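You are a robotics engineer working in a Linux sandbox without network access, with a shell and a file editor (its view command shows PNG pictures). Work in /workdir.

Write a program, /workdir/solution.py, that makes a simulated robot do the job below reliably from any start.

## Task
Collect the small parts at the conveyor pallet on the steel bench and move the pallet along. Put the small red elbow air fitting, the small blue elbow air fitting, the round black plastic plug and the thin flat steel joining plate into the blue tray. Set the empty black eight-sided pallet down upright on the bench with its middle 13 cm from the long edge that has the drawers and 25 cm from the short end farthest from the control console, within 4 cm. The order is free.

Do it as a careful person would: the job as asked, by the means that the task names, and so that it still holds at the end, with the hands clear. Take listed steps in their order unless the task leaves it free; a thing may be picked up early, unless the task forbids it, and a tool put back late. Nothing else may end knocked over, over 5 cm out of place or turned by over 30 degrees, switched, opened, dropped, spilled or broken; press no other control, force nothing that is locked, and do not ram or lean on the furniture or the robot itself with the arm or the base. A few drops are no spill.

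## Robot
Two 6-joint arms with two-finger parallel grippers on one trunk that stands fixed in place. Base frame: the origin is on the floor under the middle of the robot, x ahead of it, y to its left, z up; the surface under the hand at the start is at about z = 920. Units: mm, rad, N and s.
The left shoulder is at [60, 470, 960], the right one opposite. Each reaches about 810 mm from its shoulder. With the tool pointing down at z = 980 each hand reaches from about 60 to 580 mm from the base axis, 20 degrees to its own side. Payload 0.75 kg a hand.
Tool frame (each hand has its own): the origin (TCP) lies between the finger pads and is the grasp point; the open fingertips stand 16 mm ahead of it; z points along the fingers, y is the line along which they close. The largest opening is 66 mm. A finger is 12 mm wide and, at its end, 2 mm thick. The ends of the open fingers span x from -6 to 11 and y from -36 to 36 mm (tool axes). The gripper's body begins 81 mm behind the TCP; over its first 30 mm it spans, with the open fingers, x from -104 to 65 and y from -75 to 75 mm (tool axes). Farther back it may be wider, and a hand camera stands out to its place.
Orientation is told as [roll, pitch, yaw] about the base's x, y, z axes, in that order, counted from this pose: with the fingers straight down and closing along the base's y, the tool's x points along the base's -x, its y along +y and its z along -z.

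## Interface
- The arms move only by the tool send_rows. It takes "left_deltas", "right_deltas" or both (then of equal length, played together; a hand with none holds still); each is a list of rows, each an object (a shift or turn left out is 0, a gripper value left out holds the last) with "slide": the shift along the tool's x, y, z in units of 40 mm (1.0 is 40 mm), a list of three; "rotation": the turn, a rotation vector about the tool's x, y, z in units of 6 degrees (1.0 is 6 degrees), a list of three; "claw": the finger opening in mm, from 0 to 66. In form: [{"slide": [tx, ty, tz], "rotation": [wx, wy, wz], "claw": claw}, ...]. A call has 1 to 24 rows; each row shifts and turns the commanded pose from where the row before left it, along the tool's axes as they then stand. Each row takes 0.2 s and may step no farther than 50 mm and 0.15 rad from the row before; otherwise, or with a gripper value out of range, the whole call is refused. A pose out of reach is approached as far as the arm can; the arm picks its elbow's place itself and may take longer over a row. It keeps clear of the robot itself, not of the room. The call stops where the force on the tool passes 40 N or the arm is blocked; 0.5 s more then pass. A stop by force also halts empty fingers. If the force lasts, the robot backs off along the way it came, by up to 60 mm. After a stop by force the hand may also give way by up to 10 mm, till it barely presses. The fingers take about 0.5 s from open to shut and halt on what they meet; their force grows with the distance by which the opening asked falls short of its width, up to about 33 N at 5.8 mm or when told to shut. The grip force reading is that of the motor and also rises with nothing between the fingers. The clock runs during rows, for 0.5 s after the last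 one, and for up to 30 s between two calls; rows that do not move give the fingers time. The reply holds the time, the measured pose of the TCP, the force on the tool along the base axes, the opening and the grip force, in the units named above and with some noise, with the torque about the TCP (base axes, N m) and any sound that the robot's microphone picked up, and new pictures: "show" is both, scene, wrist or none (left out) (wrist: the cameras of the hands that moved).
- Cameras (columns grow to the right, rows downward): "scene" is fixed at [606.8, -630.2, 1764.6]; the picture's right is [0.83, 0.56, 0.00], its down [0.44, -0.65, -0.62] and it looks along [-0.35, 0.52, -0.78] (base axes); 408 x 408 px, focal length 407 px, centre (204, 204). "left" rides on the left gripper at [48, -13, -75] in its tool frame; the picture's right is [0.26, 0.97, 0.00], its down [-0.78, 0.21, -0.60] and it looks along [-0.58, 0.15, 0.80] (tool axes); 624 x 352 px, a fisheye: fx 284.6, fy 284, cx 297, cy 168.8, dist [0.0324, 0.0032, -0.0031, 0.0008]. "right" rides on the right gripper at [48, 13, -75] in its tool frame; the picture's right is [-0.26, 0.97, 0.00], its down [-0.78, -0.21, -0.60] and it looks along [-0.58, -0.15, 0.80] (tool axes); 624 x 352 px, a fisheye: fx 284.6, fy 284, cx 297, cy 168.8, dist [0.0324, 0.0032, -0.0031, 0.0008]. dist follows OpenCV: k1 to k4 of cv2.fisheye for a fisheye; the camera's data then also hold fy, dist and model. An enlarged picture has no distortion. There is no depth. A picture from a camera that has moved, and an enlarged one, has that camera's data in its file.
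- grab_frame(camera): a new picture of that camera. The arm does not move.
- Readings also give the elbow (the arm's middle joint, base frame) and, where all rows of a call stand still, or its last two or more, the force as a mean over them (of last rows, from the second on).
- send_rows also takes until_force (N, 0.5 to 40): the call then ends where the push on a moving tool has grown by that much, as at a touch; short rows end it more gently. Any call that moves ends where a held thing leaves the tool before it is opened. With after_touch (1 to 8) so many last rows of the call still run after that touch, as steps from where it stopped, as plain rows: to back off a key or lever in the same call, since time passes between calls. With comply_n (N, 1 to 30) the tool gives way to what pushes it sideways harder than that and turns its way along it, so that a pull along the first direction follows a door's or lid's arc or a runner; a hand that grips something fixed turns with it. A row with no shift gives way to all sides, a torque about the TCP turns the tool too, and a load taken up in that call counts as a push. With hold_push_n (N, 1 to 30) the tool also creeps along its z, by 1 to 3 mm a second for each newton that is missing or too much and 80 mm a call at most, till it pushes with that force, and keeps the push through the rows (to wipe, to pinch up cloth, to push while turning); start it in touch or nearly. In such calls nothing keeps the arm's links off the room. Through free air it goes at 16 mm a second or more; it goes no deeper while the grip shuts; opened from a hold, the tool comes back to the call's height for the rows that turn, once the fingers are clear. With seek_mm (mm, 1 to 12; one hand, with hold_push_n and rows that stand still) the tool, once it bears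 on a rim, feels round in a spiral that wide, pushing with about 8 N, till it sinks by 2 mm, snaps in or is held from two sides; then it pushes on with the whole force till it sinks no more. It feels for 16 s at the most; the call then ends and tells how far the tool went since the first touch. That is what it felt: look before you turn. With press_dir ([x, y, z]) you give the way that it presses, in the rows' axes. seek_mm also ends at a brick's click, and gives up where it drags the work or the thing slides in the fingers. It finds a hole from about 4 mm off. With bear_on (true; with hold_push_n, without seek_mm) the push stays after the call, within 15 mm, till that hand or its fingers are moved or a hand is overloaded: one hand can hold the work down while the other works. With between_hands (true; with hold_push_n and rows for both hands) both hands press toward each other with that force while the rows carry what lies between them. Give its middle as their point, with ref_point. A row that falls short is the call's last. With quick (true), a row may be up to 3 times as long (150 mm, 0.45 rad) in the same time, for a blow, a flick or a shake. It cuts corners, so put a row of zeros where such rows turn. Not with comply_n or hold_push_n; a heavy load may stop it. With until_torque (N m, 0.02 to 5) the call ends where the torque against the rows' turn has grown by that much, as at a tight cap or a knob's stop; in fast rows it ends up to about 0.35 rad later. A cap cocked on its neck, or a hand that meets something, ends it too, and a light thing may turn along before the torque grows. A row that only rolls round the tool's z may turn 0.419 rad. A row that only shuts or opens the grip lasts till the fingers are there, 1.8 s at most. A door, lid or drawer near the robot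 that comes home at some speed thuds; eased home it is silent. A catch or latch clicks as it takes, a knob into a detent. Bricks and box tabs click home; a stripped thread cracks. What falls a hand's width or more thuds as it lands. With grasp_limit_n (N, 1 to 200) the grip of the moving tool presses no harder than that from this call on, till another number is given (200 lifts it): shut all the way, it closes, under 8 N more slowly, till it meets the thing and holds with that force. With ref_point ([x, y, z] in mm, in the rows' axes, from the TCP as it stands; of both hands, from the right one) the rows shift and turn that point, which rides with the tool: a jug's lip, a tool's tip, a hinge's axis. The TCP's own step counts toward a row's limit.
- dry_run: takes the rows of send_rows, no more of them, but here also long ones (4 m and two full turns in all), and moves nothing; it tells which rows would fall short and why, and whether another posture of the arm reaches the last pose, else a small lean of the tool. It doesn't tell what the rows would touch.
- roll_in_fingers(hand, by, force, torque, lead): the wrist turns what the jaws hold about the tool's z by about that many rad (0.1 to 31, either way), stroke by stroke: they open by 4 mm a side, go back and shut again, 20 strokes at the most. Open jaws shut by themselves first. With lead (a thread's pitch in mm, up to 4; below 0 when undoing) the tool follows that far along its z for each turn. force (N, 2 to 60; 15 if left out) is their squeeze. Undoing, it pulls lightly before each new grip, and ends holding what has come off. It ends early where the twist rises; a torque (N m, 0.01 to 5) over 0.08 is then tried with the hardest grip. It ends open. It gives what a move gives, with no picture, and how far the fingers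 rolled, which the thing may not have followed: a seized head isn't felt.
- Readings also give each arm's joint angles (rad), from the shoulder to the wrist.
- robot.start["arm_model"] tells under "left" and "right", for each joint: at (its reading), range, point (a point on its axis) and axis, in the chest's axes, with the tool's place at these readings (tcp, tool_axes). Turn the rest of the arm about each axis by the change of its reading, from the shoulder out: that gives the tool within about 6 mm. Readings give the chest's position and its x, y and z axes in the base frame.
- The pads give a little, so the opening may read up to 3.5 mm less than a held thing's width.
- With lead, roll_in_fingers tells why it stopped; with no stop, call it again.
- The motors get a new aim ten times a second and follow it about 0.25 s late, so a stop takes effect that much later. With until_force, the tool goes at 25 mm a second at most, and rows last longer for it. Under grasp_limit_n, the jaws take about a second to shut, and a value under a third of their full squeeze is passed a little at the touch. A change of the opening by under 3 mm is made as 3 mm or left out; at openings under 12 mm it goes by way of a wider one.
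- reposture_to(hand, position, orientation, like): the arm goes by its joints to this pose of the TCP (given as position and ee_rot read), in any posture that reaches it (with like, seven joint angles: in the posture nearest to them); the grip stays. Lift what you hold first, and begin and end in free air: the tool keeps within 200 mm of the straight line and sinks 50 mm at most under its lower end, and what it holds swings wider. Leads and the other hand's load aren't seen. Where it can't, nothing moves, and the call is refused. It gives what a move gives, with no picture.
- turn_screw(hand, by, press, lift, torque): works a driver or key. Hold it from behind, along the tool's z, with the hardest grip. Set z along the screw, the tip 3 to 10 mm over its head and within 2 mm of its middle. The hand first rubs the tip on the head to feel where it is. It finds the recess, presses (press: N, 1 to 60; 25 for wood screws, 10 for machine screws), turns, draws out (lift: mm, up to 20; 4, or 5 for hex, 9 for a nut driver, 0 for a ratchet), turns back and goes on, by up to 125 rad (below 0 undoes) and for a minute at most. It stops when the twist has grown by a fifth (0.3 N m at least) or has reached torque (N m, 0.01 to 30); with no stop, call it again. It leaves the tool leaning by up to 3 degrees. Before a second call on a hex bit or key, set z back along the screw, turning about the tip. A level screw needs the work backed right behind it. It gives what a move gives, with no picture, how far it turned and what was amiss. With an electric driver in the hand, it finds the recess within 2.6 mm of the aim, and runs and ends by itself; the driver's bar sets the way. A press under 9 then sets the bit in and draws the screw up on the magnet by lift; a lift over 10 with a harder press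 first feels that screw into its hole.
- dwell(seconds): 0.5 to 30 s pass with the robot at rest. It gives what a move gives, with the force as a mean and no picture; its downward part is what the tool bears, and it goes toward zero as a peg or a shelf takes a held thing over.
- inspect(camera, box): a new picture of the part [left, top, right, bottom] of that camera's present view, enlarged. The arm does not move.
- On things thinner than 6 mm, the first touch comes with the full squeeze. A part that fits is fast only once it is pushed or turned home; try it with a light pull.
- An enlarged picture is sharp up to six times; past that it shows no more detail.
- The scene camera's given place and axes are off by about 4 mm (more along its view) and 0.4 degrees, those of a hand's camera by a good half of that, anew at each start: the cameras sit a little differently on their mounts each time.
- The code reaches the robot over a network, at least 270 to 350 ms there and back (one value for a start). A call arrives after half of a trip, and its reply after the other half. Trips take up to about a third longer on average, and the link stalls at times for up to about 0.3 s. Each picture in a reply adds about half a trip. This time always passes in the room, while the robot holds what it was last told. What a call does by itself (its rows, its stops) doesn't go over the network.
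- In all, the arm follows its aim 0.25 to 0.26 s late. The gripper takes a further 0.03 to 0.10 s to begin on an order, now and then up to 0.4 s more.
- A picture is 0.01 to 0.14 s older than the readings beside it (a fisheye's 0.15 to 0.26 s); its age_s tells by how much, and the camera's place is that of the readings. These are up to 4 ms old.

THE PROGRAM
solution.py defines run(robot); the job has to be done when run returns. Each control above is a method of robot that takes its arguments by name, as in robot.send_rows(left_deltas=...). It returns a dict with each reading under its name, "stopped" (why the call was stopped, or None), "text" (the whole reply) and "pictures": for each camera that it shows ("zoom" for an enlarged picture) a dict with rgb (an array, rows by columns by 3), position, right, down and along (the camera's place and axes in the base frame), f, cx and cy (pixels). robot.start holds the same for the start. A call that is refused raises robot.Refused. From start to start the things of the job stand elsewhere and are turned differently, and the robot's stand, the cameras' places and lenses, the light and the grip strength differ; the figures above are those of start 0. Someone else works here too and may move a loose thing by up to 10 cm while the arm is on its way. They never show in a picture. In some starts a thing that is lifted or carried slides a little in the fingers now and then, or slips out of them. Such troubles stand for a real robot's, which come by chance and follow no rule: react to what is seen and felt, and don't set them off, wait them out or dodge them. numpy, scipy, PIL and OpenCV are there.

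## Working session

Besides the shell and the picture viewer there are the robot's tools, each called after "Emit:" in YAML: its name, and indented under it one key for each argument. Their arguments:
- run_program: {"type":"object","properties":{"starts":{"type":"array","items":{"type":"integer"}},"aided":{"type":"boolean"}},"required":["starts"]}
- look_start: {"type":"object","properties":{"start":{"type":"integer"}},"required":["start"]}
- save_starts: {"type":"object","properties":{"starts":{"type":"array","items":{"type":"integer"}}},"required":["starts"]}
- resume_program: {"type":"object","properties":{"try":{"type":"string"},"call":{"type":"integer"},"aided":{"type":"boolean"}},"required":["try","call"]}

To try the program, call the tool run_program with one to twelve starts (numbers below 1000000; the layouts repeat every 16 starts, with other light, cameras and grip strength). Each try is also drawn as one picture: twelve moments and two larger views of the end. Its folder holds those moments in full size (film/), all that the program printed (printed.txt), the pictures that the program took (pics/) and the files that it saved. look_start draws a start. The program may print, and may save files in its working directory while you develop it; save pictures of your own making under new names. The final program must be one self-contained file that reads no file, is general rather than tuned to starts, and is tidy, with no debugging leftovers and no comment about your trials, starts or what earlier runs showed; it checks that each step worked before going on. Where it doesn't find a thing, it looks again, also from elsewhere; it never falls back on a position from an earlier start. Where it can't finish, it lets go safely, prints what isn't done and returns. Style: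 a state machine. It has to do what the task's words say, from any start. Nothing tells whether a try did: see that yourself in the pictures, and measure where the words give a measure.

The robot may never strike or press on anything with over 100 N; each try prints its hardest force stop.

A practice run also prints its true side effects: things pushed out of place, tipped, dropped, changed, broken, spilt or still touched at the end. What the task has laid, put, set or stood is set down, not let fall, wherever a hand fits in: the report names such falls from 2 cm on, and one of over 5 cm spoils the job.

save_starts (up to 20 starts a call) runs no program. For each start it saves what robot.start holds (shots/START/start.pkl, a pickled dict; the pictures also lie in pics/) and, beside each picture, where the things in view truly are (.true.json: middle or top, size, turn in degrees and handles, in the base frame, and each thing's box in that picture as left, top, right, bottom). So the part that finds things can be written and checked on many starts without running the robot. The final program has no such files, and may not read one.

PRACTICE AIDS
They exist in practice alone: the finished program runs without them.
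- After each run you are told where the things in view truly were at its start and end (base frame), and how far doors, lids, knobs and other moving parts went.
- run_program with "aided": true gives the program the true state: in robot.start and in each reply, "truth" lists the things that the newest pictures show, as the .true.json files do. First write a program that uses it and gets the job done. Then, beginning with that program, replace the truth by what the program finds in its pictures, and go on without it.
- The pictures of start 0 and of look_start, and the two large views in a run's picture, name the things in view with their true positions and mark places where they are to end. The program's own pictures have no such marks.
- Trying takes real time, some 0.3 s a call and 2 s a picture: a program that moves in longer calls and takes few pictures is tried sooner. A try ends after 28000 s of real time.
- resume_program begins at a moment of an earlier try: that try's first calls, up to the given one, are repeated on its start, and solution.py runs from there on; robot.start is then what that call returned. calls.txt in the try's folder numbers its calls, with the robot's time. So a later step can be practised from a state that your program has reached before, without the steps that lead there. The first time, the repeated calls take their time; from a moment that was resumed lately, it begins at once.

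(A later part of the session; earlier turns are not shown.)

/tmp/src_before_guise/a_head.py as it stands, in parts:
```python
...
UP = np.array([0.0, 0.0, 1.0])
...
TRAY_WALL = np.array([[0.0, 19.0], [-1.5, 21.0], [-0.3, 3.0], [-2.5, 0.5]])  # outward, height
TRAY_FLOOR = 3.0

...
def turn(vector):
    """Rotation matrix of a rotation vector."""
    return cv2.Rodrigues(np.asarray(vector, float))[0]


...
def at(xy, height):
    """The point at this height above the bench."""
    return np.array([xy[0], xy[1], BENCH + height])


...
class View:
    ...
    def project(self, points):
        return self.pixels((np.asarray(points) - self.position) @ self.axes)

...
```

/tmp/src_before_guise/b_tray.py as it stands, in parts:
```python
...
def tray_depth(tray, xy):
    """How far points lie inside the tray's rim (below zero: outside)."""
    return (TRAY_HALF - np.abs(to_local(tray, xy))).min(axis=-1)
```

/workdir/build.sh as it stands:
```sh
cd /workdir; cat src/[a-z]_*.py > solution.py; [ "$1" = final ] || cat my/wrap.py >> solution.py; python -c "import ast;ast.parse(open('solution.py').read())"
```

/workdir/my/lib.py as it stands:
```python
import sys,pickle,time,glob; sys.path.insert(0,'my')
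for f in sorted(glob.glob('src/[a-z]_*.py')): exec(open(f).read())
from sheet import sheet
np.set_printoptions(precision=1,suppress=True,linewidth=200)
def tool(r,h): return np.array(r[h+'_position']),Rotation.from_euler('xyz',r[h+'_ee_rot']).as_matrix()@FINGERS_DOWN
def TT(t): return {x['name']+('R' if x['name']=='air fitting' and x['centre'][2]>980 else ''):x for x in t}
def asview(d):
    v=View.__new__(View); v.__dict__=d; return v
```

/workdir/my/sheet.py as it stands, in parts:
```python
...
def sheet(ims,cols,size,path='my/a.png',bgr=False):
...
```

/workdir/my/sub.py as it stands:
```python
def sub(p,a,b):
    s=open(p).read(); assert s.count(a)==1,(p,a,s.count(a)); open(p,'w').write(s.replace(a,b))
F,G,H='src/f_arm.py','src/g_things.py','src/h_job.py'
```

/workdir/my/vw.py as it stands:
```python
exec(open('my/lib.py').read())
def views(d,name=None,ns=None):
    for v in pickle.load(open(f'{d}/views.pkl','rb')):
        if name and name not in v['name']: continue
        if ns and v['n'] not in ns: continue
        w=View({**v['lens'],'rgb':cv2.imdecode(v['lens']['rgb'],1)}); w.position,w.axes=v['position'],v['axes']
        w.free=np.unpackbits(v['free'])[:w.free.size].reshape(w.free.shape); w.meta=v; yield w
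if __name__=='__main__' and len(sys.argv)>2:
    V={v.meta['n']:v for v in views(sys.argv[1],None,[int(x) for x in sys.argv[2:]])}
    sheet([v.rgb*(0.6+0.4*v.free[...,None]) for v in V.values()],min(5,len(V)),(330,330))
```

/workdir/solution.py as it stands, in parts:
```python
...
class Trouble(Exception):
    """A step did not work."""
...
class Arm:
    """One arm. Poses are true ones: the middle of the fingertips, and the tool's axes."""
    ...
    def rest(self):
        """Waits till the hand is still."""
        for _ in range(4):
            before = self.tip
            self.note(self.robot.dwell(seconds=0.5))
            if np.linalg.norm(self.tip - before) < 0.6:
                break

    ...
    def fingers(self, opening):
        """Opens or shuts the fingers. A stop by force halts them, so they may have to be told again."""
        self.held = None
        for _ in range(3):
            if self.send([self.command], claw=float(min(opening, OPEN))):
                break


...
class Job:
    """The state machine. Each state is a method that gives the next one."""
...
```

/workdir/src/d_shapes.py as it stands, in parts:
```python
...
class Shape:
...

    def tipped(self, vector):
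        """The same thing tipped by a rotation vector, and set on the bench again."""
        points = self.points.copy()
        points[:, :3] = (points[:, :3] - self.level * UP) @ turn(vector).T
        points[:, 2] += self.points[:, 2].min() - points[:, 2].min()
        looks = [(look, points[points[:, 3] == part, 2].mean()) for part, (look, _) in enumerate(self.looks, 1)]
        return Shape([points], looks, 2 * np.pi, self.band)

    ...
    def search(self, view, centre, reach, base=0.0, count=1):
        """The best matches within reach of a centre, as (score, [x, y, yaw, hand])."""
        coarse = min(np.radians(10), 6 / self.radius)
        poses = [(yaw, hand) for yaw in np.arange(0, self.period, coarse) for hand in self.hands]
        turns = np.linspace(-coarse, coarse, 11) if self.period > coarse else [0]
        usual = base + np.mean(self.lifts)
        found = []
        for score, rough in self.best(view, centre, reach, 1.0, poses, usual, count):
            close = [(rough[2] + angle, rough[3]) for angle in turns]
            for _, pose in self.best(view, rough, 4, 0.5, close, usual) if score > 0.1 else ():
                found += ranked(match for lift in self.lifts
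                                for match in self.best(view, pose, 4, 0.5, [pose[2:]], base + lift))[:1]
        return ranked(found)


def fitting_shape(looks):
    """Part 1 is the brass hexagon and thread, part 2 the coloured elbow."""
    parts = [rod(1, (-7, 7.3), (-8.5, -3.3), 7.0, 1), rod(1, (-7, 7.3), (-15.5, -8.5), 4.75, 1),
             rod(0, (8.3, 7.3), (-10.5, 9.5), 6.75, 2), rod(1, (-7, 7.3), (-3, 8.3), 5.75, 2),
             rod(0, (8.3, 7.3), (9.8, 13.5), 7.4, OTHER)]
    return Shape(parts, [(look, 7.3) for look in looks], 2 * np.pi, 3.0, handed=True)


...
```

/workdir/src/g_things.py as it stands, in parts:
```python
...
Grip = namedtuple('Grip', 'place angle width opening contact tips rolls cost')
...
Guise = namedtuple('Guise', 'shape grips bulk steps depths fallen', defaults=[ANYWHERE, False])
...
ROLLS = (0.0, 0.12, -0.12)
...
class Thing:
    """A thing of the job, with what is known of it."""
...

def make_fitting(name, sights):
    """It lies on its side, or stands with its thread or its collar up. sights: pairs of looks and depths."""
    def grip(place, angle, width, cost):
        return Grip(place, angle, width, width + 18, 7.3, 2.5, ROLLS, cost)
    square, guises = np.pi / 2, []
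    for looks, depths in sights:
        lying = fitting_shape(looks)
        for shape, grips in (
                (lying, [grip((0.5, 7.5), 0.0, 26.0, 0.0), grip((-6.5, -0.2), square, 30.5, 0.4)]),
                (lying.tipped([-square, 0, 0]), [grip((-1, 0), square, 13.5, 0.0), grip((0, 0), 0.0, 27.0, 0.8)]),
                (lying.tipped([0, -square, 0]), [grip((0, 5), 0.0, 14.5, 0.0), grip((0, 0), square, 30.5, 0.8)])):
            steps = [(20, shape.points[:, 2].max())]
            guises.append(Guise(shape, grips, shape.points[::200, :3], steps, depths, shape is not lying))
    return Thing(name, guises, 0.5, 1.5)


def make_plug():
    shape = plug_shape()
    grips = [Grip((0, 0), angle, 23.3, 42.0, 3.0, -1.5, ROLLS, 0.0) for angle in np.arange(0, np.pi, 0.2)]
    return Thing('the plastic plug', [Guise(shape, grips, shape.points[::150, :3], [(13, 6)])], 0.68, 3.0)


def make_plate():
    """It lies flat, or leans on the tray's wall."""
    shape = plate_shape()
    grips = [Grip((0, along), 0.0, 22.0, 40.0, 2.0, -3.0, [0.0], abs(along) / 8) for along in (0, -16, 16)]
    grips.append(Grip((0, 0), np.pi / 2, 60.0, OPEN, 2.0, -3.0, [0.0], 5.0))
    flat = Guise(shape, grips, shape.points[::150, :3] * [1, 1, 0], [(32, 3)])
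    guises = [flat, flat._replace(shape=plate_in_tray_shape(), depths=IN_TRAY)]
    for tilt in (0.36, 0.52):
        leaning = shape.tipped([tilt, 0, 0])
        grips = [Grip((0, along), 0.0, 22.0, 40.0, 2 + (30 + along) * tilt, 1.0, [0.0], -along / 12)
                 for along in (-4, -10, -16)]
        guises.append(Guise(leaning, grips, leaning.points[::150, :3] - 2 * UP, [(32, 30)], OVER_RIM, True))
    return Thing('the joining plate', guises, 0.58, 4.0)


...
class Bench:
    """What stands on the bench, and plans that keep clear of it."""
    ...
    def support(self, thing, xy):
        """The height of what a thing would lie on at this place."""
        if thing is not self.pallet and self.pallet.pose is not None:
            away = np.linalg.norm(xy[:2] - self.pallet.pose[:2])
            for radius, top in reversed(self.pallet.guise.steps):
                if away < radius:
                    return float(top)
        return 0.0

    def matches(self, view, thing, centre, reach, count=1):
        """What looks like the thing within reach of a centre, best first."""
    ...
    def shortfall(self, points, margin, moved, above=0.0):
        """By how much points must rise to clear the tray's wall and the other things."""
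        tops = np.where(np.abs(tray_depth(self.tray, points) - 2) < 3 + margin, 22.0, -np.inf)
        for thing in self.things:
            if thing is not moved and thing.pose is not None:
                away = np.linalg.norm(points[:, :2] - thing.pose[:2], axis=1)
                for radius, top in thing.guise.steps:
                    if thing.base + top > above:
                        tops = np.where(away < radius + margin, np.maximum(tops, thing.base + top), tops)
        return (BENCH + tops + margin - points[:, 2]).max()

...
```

```bash
cd /workdir; grep -n "RAISED\|spot the blue\|spot the red" runs/022_start413/log.txt | cut -c1-170 | tail -22; echo; grep -n "RAISED\|spot the pla" runs/022_start416/log.txt | cut -c1-170 | head -16; echo; grep -n "RAISED\|spot the red\|matches the red\|choose\|lower\|fingers" runs/022_start412/log.txt | cut -c1-170 | awk -F'[][ ]' '$2>380' | head -50
```

```text
9:[107 192s] spot the red fitting [421.4 204.4 150.    1. ] base 64 guise 0 err [ 0.4 -2.6]
11:[112 211s] spot the blue fitting [ 499.1 -294.9  130.     1. ] base 0.0 guise 0 err [ 1.1 -1.9]
45:[148 259s] glide RAISED Trouble('dropped the plastic plug at depth -6')
46:[148 259s] carry RAISED Trouble('dropped the plastic plug at depth -6')
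125:[235 363s] glide RAISED Trouble('dropped the joining plate at depth -16')
126:[235 363s] carry RAISED Trouble('dropped the joining plate at depth -16')
182:[300 441s] spot the blue fitting [ 499.4 -294.6  132.     1. ] base 0.0 guise 0 err [ 1.4 -1.6]
187:[304 448s] spot the blue fitting [ 498.2 -294.3  130.     1. ] base 0.0 guise 0 err [ 0.2 -1.3]
207:[325 473s] glide RAISED Trouble('dropped the blue fitting at depth 5')
208:[325 473s] carry RAISED Trouble('dropped the blue fitting at depth 5')
213:[332 482s] spot the blue fitting [ 479.2 -194.1  140.     1. ] base 0.0 guise 0 err [11.2  0.9]
218:[341 501s] spot the red fitting [421.7 204.7 148.    1. ] base 64 guise 0 err [ 0.7 -2.3]
224:[345 514s] spot the red fitting [423. 205. 148.   1.] base 64 guise 0 err [ 2. -2.]
241:[368 548s] glide RAISED Trouble('dropped the red fitting at depth -3')
242:[368 548s] carry RAISED Trouble('dropped the red fitting at depth -3')
248:[375 556s] spot the red fitting [374.2  62.2 288.   -1. ] base 0.0 guise 0 err [ 1.2 -2.8]
251:[379 566s] spot the red fitting [373.  62. 286.  -1.] base 0.0 guise 0 err [-0. -3.]
257:[383 577s] spot the red fitting [374.3  63.3 288.   -1. ] base 0.0 guise 0 err [ 1.3 -1.7]
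299:[430 642s] spot the red fitting [381.3 -30.3 298.   -1. ] base 0.0 guise 0 err [2.3 1.7]
357:[498 742s] spot the blue fitting [ 477.  -193.4  136.     1. ] base 0.0 guise 0 err [10.   0.6]
362:[507 756s] spot the red fitting [381.1 -31.  298.   -1. ] base 0.0 guise 0 err [2.1 1. ]

15:[120 230s] spot the plastic plug [ 333.6 -455.4    0.     1. ] base 0.0 guise 0 err [3.6 2.6]
17:[123 233s] spot the plastic plug [ 333.2 -455.3    0.     1. ] base 0.0 guise 0 err [3.2 2.7]
22:[127 239s] spot the plastic plug [ 331.8 -455.2    0.     1. ] base 0.0 guise 0 err [1.8 2.8]
40:[148 268s] glide RAISED Trouble('dropped the plastic plug at depth 1')
41:[148 268s] carry RAISED Trouble('dropped the plastic plug at depth 1')
46:[155 277s] spot the plastic plug [ 354.5 -242.9    0.     1. ] base 0.0 guise 0 err [8.5 6.1]
52:[163 286s] spot the plastic plug none at [ 354.5 -242.9]
53:[163 286s] aim RAISED Trouble('the plastic plug is no longer there')
58:[170 295s] spot the plastic plug [ 353.1 -243.4    0.     1. ] base 0.0 guise 0 err [7.1 5.6]
64:[178 305s] spot the plastic plug none at [ 353.1 -243.4]
65:[178 305s] aim RAISED Trouble('the plastic plug is no longer there')
70:[184 312s] spot the plastic plug [ 353.6 -243.3    0.     1. ] base 0.0 guise 0 err [7.6 5.7]
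76:[193 324s] spot the plastic plug none at [ 353.6 -243.3]
77:[193 324s] aim RAISED Trouble('the plastic plug is no longer there')
82:[200 334s] spot the plastic plug [ 353.2 -243.2    0.     1. ] base 0.0 guise 0 err [7.2 5.8]
88:[208 345s] spot the plastic plug none at [ 353.2 -243.2]

238:[383 593s] fingers 38 -> 38.1 at [433.1  27.6 971.5]
239:[384 594s] glide RAISED Trouble('dropped the red fitting at depth 1')
240:[384 594s] carry RAISED Trouble('dropped the red fitting at depth 1')
241:[385 596s] fingers 48 -> 48.2 at [433.   27.6 971.4]
242:[387 599s] fingers 66 -> 65.9 at [ 433.1   29.1 1039.4]
243:[387 599s] recover -> choose
245:[391 604s] matches the red fitting [0.2, 0.2, 0.15]
246:[391 604s] spot the red fitting none at [433.   27.6]
248:[395 615s] matches the red fitting []
249:[395 615s] spot the red fitting none at [528.5 151.5]
251:[399 623s] matches the red fitting [0.69, 0.56, 0.52]
252:[399 623s] spot the red fitting [441.1 113.6 230.    1. ] base 0.0 guise 2 err [ 1.1 -1.4]
254:[402 646s] matches the red fitting [0.71, 0.53, 0.35]
255:[402 646s] spot the red fitting [441.6 114.1 228.    1. ] base 0.0 guise 2 err [ 1.6 -0.9]
257:[402 646s] choose [441.6 114.1 922.5] yaw -2.30 lean 0.0 roll 0.0 w 30.5 strain 0.7
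260:[406 663s] matches the red fitting [0.58, 0.54, 0.49]
261:[406 663s] spot the red fitting [444.4 114.9  22.   -1. ] base 0.0 guise 0 err [ 4.4 -0.1]
262:[406 663s] choose [439.  113.  923.4] yaw 0.38 lean 0.2 roll 0.0 w 30.5 strain 0.2
265:[412 681s] matches the red fitting [0.59, 0.52, 0.41]
266:[412 681s] spot the red fitting [441.2 112.2 260.    1. ] base 0.0 guise 0 err [ 1.2 -2.8]
267:[412 681s] choose [449.1 110.5 926.1] yaw -0.17 lean 0.45 roll 0.12 w 26.0 strain 0.0
270:[417 694s] matches the red fitting [0.57, 0.53, 0.28]
271:[417 694s] spot the red fitting [443. 111. 254.   1.] base 0.0 guise 0 err [ 3. -4.]
273:[418 701s] fingers 44 -> 44.0 at [448.5 112.4 955.4]
289:[432 716s] lower [ 0.2 -0.7  0.7] z 6.8 rot [-0.2 -0.1 -0.1] f [-0.6, -2.8, 8.3]
290:[433 718s] fingers 0 -> 14.1 at [451.7 108.5 924.5]
291:[433 718s] grip RAISED Trouble('the fingers shut to 14.1 mm on the red fitting')
292:[434 720s] fingers 44 -> 43.5 at [452.1 108.8 924.6]
293:[436 723s] fingers 66 -> 65.9 at [ 454.3  107.2 1024.9]
294:[436 723s] recover -> choose
296:[441 729s] matches the red fitting [0.69, 0.56, 0.44]
297:[441 729s] spot the red fitting [439.8 112.1 250.    1. ] base 0.0 guise 2 err [ 0.8 -2.9]
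299:[441 729s] choose [445.2 110.1 923.4] yaw -0.35 lean 0.2 roll 0.0 w 14.5 strain 0.0
302:[445 744s] matches the red fitting [0.71, 0.51, 0.44]
303:[445 744s] spot the red fitting [439.3 113.6 258.    1. ] base 0.0 guise 2 err [ 0.3 -1.4]
305:[446 751s] fingers 32 -> 32.0 at [446.2 112.2 952.2]
315:[454 760s] lower [ 0.2 -0.2  0.1] z 3.5 rot [-0.1 -0.2 -0.2] f [2.6, -2.8, 6.4]
316:[455 761s] fingers 0 -> 14.2 at [444.4 111.6 922.6]
318:[455 761s] choose [402.3 -36.3 930.8] yaw -0.98 lean 0.6 roll 0.0 w 14.5 strain 0.0
337:[485 796s] lower [ 0.9 -0.3  3.6] z 12.4 rot [-0.2 -0.2  0.2] f [-2.5, 5.9, 12.3]
349:[496 808s] fingers 32 -> 32.2 at [398.2 -31.2 936.3]
350:[498 811s] fingers 66 -> 65.9 at [ 398.6  -30.3 1028.6]
353:[506 830s] matches the red fitting [0.35, 0.31, 0.28]
354:[506 830s] spot the red fitting none at [399.9 -32.8]
356:[509 838s] matches the red fitting [0.42, 0.36, 0.29]
357:[509 838s] spot the red fitting none at [399.9 -32.8]
359:[512 858s] matches the red fitting []
360:[512 858s] spot the red fitting none at [399.9 -32.8]
363:[530 902s] matches the red fitting [0.39, 0.35, 0.3]
364:[530 902s] spot the red fitting none at [373. -15.]
```

```bash
cd /workdir; cat > /tmp/v.py <<'E'
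exec(open('my/vw.py').read().split("if __name__")[0])
ims=[]
for d,ns,nm,c in (('runs/022_start413',[332,498],'blue',(470,-194)),('runs/022_start416',[155,163],'plug',(350,-246)),('runs/022_start412',[399,406,412,417,441,445],'red',(441,113)),('runs/022_start412',[506,509,530],'red',(393,-24))):
    for w in views(d,nm,ns):
        p=w.project(at(c,10)).astype(int); h=int(w.focal[0]*45/np.linalg.norm(at(c,10)-w.position)); P=np.pad(w.rgb,((400,400),(400,400),(0,0)))
        ims.append(P[p[1]+400-h:p[1]+400+h,p[0]+400-h:p[0]+400+h])
sheet(ims,7,(230,230))
E
python /tmp/v.py; sed -n 318,350p runs/022_start412/log.txt | cut -c1-150
```

```text
[455 761s] choose [402.3 -36.3 930.8] yaw -0.98 lean 0.6 roll 0.0 w 14.5 strain 0.0
[455 761s] plan_way [32, 33, 33, 34, 50, 50, 51, 51, 37]
[466 776s] glide [2.4 1.7 5.7] w 14.2 z [31, 32, 32, 32, 43, 47, 51, 55, 56, 45, 43]
[472 781s] track_tray [507.9 -94.1 179.8]
[472 781s] carry -> release
[472 781s] settle [1.5 2.2 0. ] rot [ 1.2 -0.1  0.3]
[473 783s] nudge    [ -0.8  -1.1 -10. ] -> [402.5 -36.7 954.1] f [1.7, -2.5, 5.5]
[474 784s] nudge    [ -0.1   0.2 -10. ] -> [402.3 -36.9 943.4] f [0.5, -3.3, 6.0]
[475 785s] nudge    [-0.   0.3 -8.8] -> [401.8 -36.2 934.6] f [1.3, -3.3, 6.0]
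[476 786s] nudge    [ 0.2 -0.1 -3.5] -> [402.4 -36.9 932.6] f [1.4, -3.8, 9.8]
[477 787s] nudge    [-0.1  0.3 -2.5] -> [403.1 -37.6 932.6] f [6.8, -11.5, 12.5]
[478 788s] nudge    [-0.4  0.7 -2.5] -> [403.4 -37.9 932.7] f [-2.5, 3.1, 7.2]
[479 790s] nudge    [-0.5  0.8 -2.5] -> [403.2 -36.9 932.6] f [-3.7, 6.0, 4.7]
[480 791s] nudge    [-0.5  0.3 -2.5] -> [403.2 -36.9 932.5] f [2.4, -6.9, 13.0]
[481 792s] nudge    [-0.5  0.3 -2.5] -> [403.2 -36.9 932.6] f [-2.6, 3.2, 11.1]
[482 793s] nudge    [-0.5  0.3 -2.5] -> [403.2 -36.8 932.6] f [2.5, -5.3, 13.8]
[483 794s] nudge    [-0.5  0.2 -2.5] -> [403.2 -36.6 932.5] f [-6.8, 10.3, 8.5]
[484 795s] nudge    [-0.5  0.2 -2.5] -> [403.1 -36.5 932.4] f [2.6, -3.4, 16.9]
[485 796s] nudge    [0. 0. 2.] -> [403.2 -36.6 932.4] f [-2.5, 5.9, 12.3]
[485 796s] lower [ 0.9 -0.3  3.6] z 12.4 rot [-0.2 -0.2  0.2] f [-2.5, 5.9, 12.3]
[486 797s] nudge    [0. 0. 3.] -> [402.8 -36.1 932.5] f [-4.7, 9.5, 8.2]
[487 798s] nudge    [0. 0. 3.] -> [402.5 -35.4 932.2] f [-6.5, 9.8, 5.9]
[488 799s] nudge    [0. 0. 3.] -> [402.  -34.7 932.6] f [-7.4, 12.1, 4.1]
[489 800s] nudge    [0. 0. 3.] -> [401.7 -34.2 932.5] f [-7.9, 13.2, 3.8]
[490 801s] nudge    [0. 0. 3.] -> [401.  -33.6 932.1] f [-6.8, 11.2, 2.9]
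[491 802s] nudge    [0. 0. 3.] -> [400.4 -32.6 932. ] f [-9.4, 14.6, 0.0]
[492 804s] nudge    [0. 0. 3.] -> [400.  -31.8 932. ] f [-8.8, 13.5, 0.6]
[493 805s] nudge    [0. 0. 3.] -> [398.8 -30.5 932. ] f [-12.7, 17.9, -3.0]
[494 806s] nudge    [0. 0. 3.] -> [398.7 -30.1 932.8] f [-10.0, 16.9, -2.8]
[495 807s] nudge    [0. 0. 3.] -> [398.4 -30.  933.5] f [-9.2, 14.8, -4.6]
[495 807s] ease z 13.5
[496 808s] fingers 32 -> 32.2 at [398.2 -31.2 936.3]
[498 811s] fingers 66 -> 65.9 at [ 398.6  -30.3 1028.6]
```

View /workdir/my/a.png

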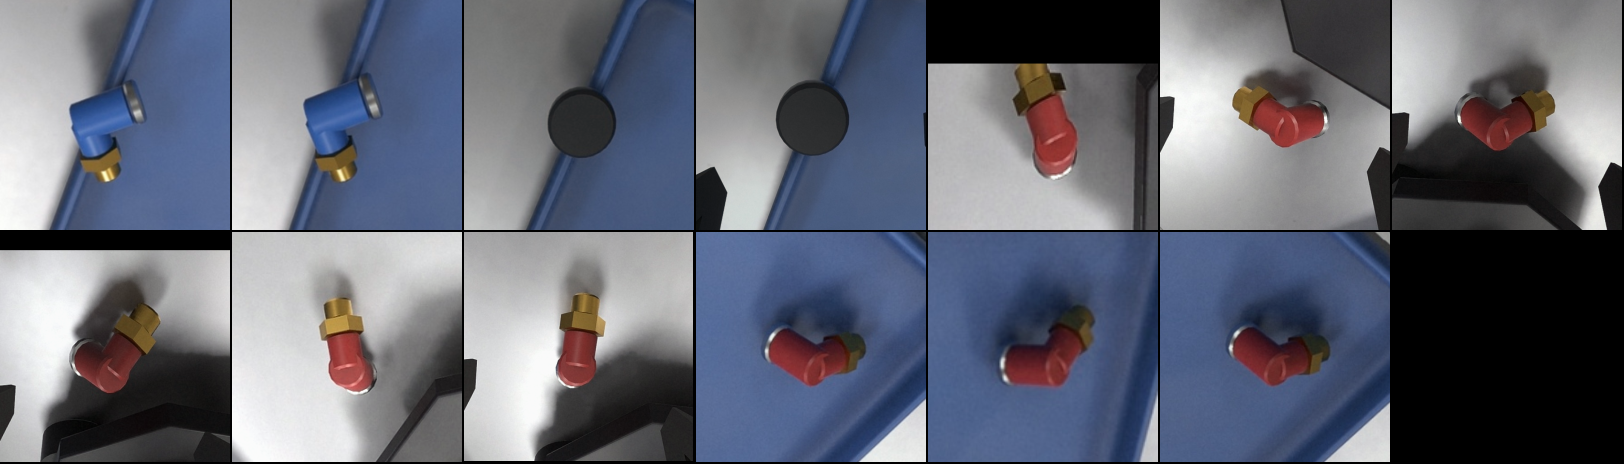

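```bash
cd /workdir; cat > /tmp/e7.py <<'E'
exec(open('my/sub.py').read())
D='src/d_shapes.py'
sub(D,'''    def tipped(self, vector):
        """The same thing tipped by a rotation vector, and set on the bench again."""
        points = self.points.copy()
        points[:, :3] = (points[:, :3] - self.level * UP) @ turn(vector).T
        points[:, 2] += self.points[:, 2].min() - points[:, 2].min()
''','''    def tipped(self, roll, pitch):
        """The same thing tipped about its x and then its y, centred, and set on the bench again."""
        points = self.points.copy()
        points[:, :3] = points[:, :3] @ (turn([0, pitch, 0]) @ turn([roll, 0, 0])).T
        points[:, :2] -= (points[:, :2].min(axis=0) + points[:, :2].max(axis=0)) / 2
        points[:, 2] += self.points[:, 2].min() - points[:, 2].min()
''')
s=open(G).read()
a=s.index('def make_fitting('); b=s.index('def make_plug(')
s=s[:a]+'''def make_fitting(name, sights):
    """It lies on its side, or stands on the back of a leg, on its collar or on both ends. sights: (looks, depths)."""
    grips = [Grip((0.5, 7.5), 0.0, 26.0, 44.0, 7.3, 2.5, ROLLS, 0.0),
             Grip((-6.5, -0.2), np.pi / 2, 30.5, 48.0, 7.3, 2.5, ROLLS, 0.4)]
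    across = [Grip((0, 0), np.pi / 2, 14.0, 29.0, 12.0, 4.0, ROLLS, 0.0)]
    guises = []
    for looks, depths in sights:
        lying = fitting_shape(looks)
        guises.append(Guise(lying, grips, lying.points[::200, :3], [(20, 15)], depths))
        for pitch in np.radians([0, -90, 90, 134]):
            standing = lying.tipped(-np.pi / 2, pitch)
            guises.append(Guise(standing, across, standing.points[::200, :3], [(20, 30)], depths, True))
    return Thing(name, guises, 0.5, 1.5)


'''+s[b:]
open(G,'w').write(s)
sub(G,"shape.tipped([tilt, 0, 0])","shape.tipped(tilt, 0.0)")
sub(G,'''                if away < radius:
                    return float(top)
        return 0.0
''','''                if away < radius:
                    return float(top)
        return TRAY_RIM if thing.handled and -5 < tray_depth(self.tray, xy) < 9 else 0.0
''')
sub(G,'''        found = []
        for fallen in (False, True):''','''        if thing.handled and abs(tray_depth(self.tray, centre)) < far:
            bases.append(TRAY_RIM)
        found = []
        for fallen in (False, True):''')
sub(G,"3 + margin, 22.0, -np.inf)","3 + margin, TRAY_RIM, -np.inf)")
sub('src/a_head.py',"TRAY_FLOOR = 3.0","TRAY_FLOOR, TRAY_RIM = 3.0, 22.0")
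E
python /tmp/e7.py; cat > my/t_m.py <<'E'
exec(open('my/vw.py').read().split("if __name__")[0])
import re
b=Bench(); TH={t.name:t for t in b.things}
def show(d,nm,ns):
    log=open(d+'/log.txt').read(); b.tray=np.array(re.findall(r'fit \[(.*?)\]',log)[-1].split(),float)*[1,1,np.pi/180]
    for w in views(d,nm,ns):
        m=w.meta; t=TH[m['name']]; t.handled=True; t0=time.time()
        r=b.matches(w,t,m['centre'],m['reach'])
        print(d[5:],m['n'],m['name'][4:],'%.0fs'%(time.time()-t0),[(round(float(x.score),2),[g is x.guise for g in t.guises].index(True),x.base,(x.pose*[1,1,57.3,1]).round()[:3].astype(int).tolist()) for x in r[:3]])
if __name__=='__main__' and len(sys.argv)==1:
    show('runs/022_start413','blue',[332,498]); show('runs/022_start416','plug',[155,163,170,178]); show('runs/022_start412','red',[399,402,406,412,417,441,445,506,509,530])
    show('runs/021_start412','red',[328,355,360,365]); show('runs/021_start414','red',[638,648,667]); show('runs/021_start414','blue',[581,591,944]); show('runs/021_start413','plate',[263,275]); show('runs/021_start1178','plate',[262])
E
python my/t_m.py
```

```text
022_start413 332 blue fitting 11s [(0.63, 0, 22.0, [468, -197, 134]), (0.55, 2, 22.0, [472, -202, 214]), (0.42, 1, 22.0, [467, -205, 212])]
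022_start413 498 blue fitting 3s [(0.65, 0, 22.0, [467, -196, 134])]
022_start416 155 plastic plug 0s [(0.87, 0, 22.0, [348, -247, 0])]
022_start416 163 plastic plug 0s [(0.88, 0, 22.0, [346, -247, 0])]
022_start416 170 plastic plug 0s [(0.89, 0, 22.0, [348, -247, 0])]
022_start416 178 plastic plug 0s [(0.89, 0, 22.0, [346, -246, 0])]
022_start412 399 red fitting 13s [(0.86, 4, 0.0, [444, 110, 136]), (0.7, 2, 0.0, [441, 114, 318]), (0.63, 3, 0.0, [437, 116, 138])]
022_start412 402 red fitting 7s [(0.86, 4, 0.0, [443, 112, 136]), (0.71, 2, 0.0, [440, 115, 318]), (0.67, 3, 0.0, [436, 117, 138])]
022_start412 406 red fitting 2s [(0.88, 4, 0.0, [444, 111, 138]), (0.57, 0, 0.0, [444, 115, 20]), (0.54, 2, 0.0, [437, 116, 296])]
022_start412 412 red fitting 2s [(0.85, 4, 0.0, [442, 111, 132]), (0.59, 0, 0.0, [441, 112, 260]), (0.51, 2, 0.0, [442, 118, 336])]
022_start412 417 red fitting 3s [(0.85, 4, 0.0, [443, 112, 134]), (0.55, 0, 0.0, [443, 111, 254]), (0.52, 2, 0.0, [444, 117, 334])]
022_start412 441 red fitting 7s [(0.86, 4, 0.0, [443, 112, 166]), (0.69, 2, 0.0, [439, 112, 340]), (0.65, 3, 0.0, [436, 115, 160])]
022_start412 445 red fitting 3s [(0.86, 4, 0.0, [443, 112, 166]), (0.71, 2, 0.0, [440, 113, 348]), (0.66, 3, 0.0, [434, 114, 168])]
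022_start412 506 red fitting 7s [(0.51, 4, 0.0, [394, -23, 118]), (0.34, 0, 0.0, [393, -21, 252]), (0.3, 3, 0.0, [392, -23, 140])]
022_start412 509 red fitting 13s [(0.56, 4, 0.0, [394, -23, 116]), (0.41, 0, 0.0, [393, -22, 248]), (0.36, 2, 0.0, [395, -15, 320])]
022_start412 530 red fitting 7s [(0.56, 4, 0.0, [394, -23, 118]), (0.39, 0, 0.0, [393, -21, 252]), (0.35, 2, 0.0, [394, -15, 326])]
021_start412 328 red fitting 6s [(0.81, 1, 0.0, [450, 63, 54]), (0.52, 2, 0.0, [452, 55, 148]), (0.51, 0, 0.0, [458, 59, 58])]
021_start412 355 red fitting 5s [(0.68, 1, 0.0, [450, 63, 50]), (0.51, 0, 0.0, [449, 57, 192]), (0.5, 2, 0.0, [451, 60, 112])]
021_start412 360 red fitting 5s [(0.64, 1, 0.0, [452, 64, 58]), (0.59, 2, 0.0, [450, 58, 86]), (0.55, 0, 0.0, [446, 61, 166])]
021_start412 365 red fitting 5s [(0.89, 1, 0.0, [453, 64, 56]), (0.62, 2, 0.0, [449, 54, 72]), (0.5, 3, 0.0, [450, 64, 264])]
021_start414 638 red fitting 7s [(0.68, 2, 0.0, [421, 35, 128]), (0.39, 0, 0.0, [418, 36, 198]), (0.37, 3, 0.0, [419, 43, 312])]
021_start414 648 red fitting 13s [(0.69, 2, 0.0, [421, 36, 126]), (0.45, 0, 0.0, [418, 36, 200]), (0.44, 3, 0.0, [420, 45, 306])]
021_start414 667 red fitting 7s [(0.75, 2, 0.0, [421, 36, 132]), (0.34, 4, 0.0, [420, 39, 314]), (0.3, 0, 0.0, [423, 38, 58])]
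021_start414 581 blue fitting 11s [(0.75, 9, 0.0, [526, -152, 4]), (0.61, 7, 0.0, [528, -156, 200]), (0.45, 5, 0.0, [528, -159, 270])]
021_start414 591 blue fitting 9s [(0.56, 9, 0.0, [526, -159, 30]), (0.52, 7, 0.0, [528, -158, 204]), (0.51, 5, 0.0, [529, -144, 86])]
021_start414 944 blue fitting 10s [(0.61, 9, 0.0, [526, -158, 28]), (0.55, 7, 0.0, [527, -157, 200]), (0.55, 5, 0.0, [529, -144, 86])]
021_start413 263 joining plate 4s [(0.69, 2, 0.0, [320, -227, -2]), (0.57, 3, 0.0, [318, -227, 0]), (0.51, 0, 0.0, [322, -224, 176])]
021_start413 275 joining plate 4s [(0.7, 2, 0.0, [319, -228, -2]), (0.65, 3, 0.0, [318, -229, 0]), (0.56, 0, 0.0, [323, -222, 174])]
021_start1178 262 joining plate 4s [(0.64, 0, 0.0, [301, -228, 135])]
```

```bash
cd /workdir; cat > my/drop.py <<'E'


# ---- development: drops on the way
_glide=Arm.glide; _init=Job.__init__; _J=[]; _dropped=set()
_rng=np.random.default_rng()
def _keep(self,robot): _init(self,robot); _J.append(self)
Job.__init__=_keep
def _dropping(self,poses,sag):
    j=_J[0]; t=j.thing
    if t in _dropped: return _glide(self,poses,sag)
    _dropped.add(t)
    mids=[p[0]+p[1]@(j.hold.rot.T@(at(t.pose,t.base)-j.hold.tip)) for p in poses]
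    if t is j.bench.pallet: val=np.linspace(0,1,len(poses)); d=_rng.uniform(0.05,0.95); what='share'
    elif t is j.bench.rider and _rng.random()<0.75: val=np.linalg.norm(np.array(mids)[:,:2]-mids[0][:2],axis=1); d=_rng.uniform(1,70); what='way'
    else: val=np.array([tray_depth(j.bench.tray,m) for m in mids]); d=_rng.uniform(-14,12); what='depth'
    k=int(np.argmax(val>d))
    if k<1: return _glide(self,poses,sag)
    f=(d-val[k-1])/(val[k]-val[k-1]); last=(poses[k-1][0]*(1-f)+poses[k][0]*f,poses[k][1])
    _glide(self,poses[:k]+[last],sag)
    self.fingers(self.width+8); self.rest()
    raise Trouble(f'dropped {t.name} at {what} {d:.1f}')
Arm.glide=_dropping
E
sh build.sh; cat my/drop.py >> solution.py; python -c "import ast;ast.parse(open('solution.py').read())"
```

```text
(no output)
```

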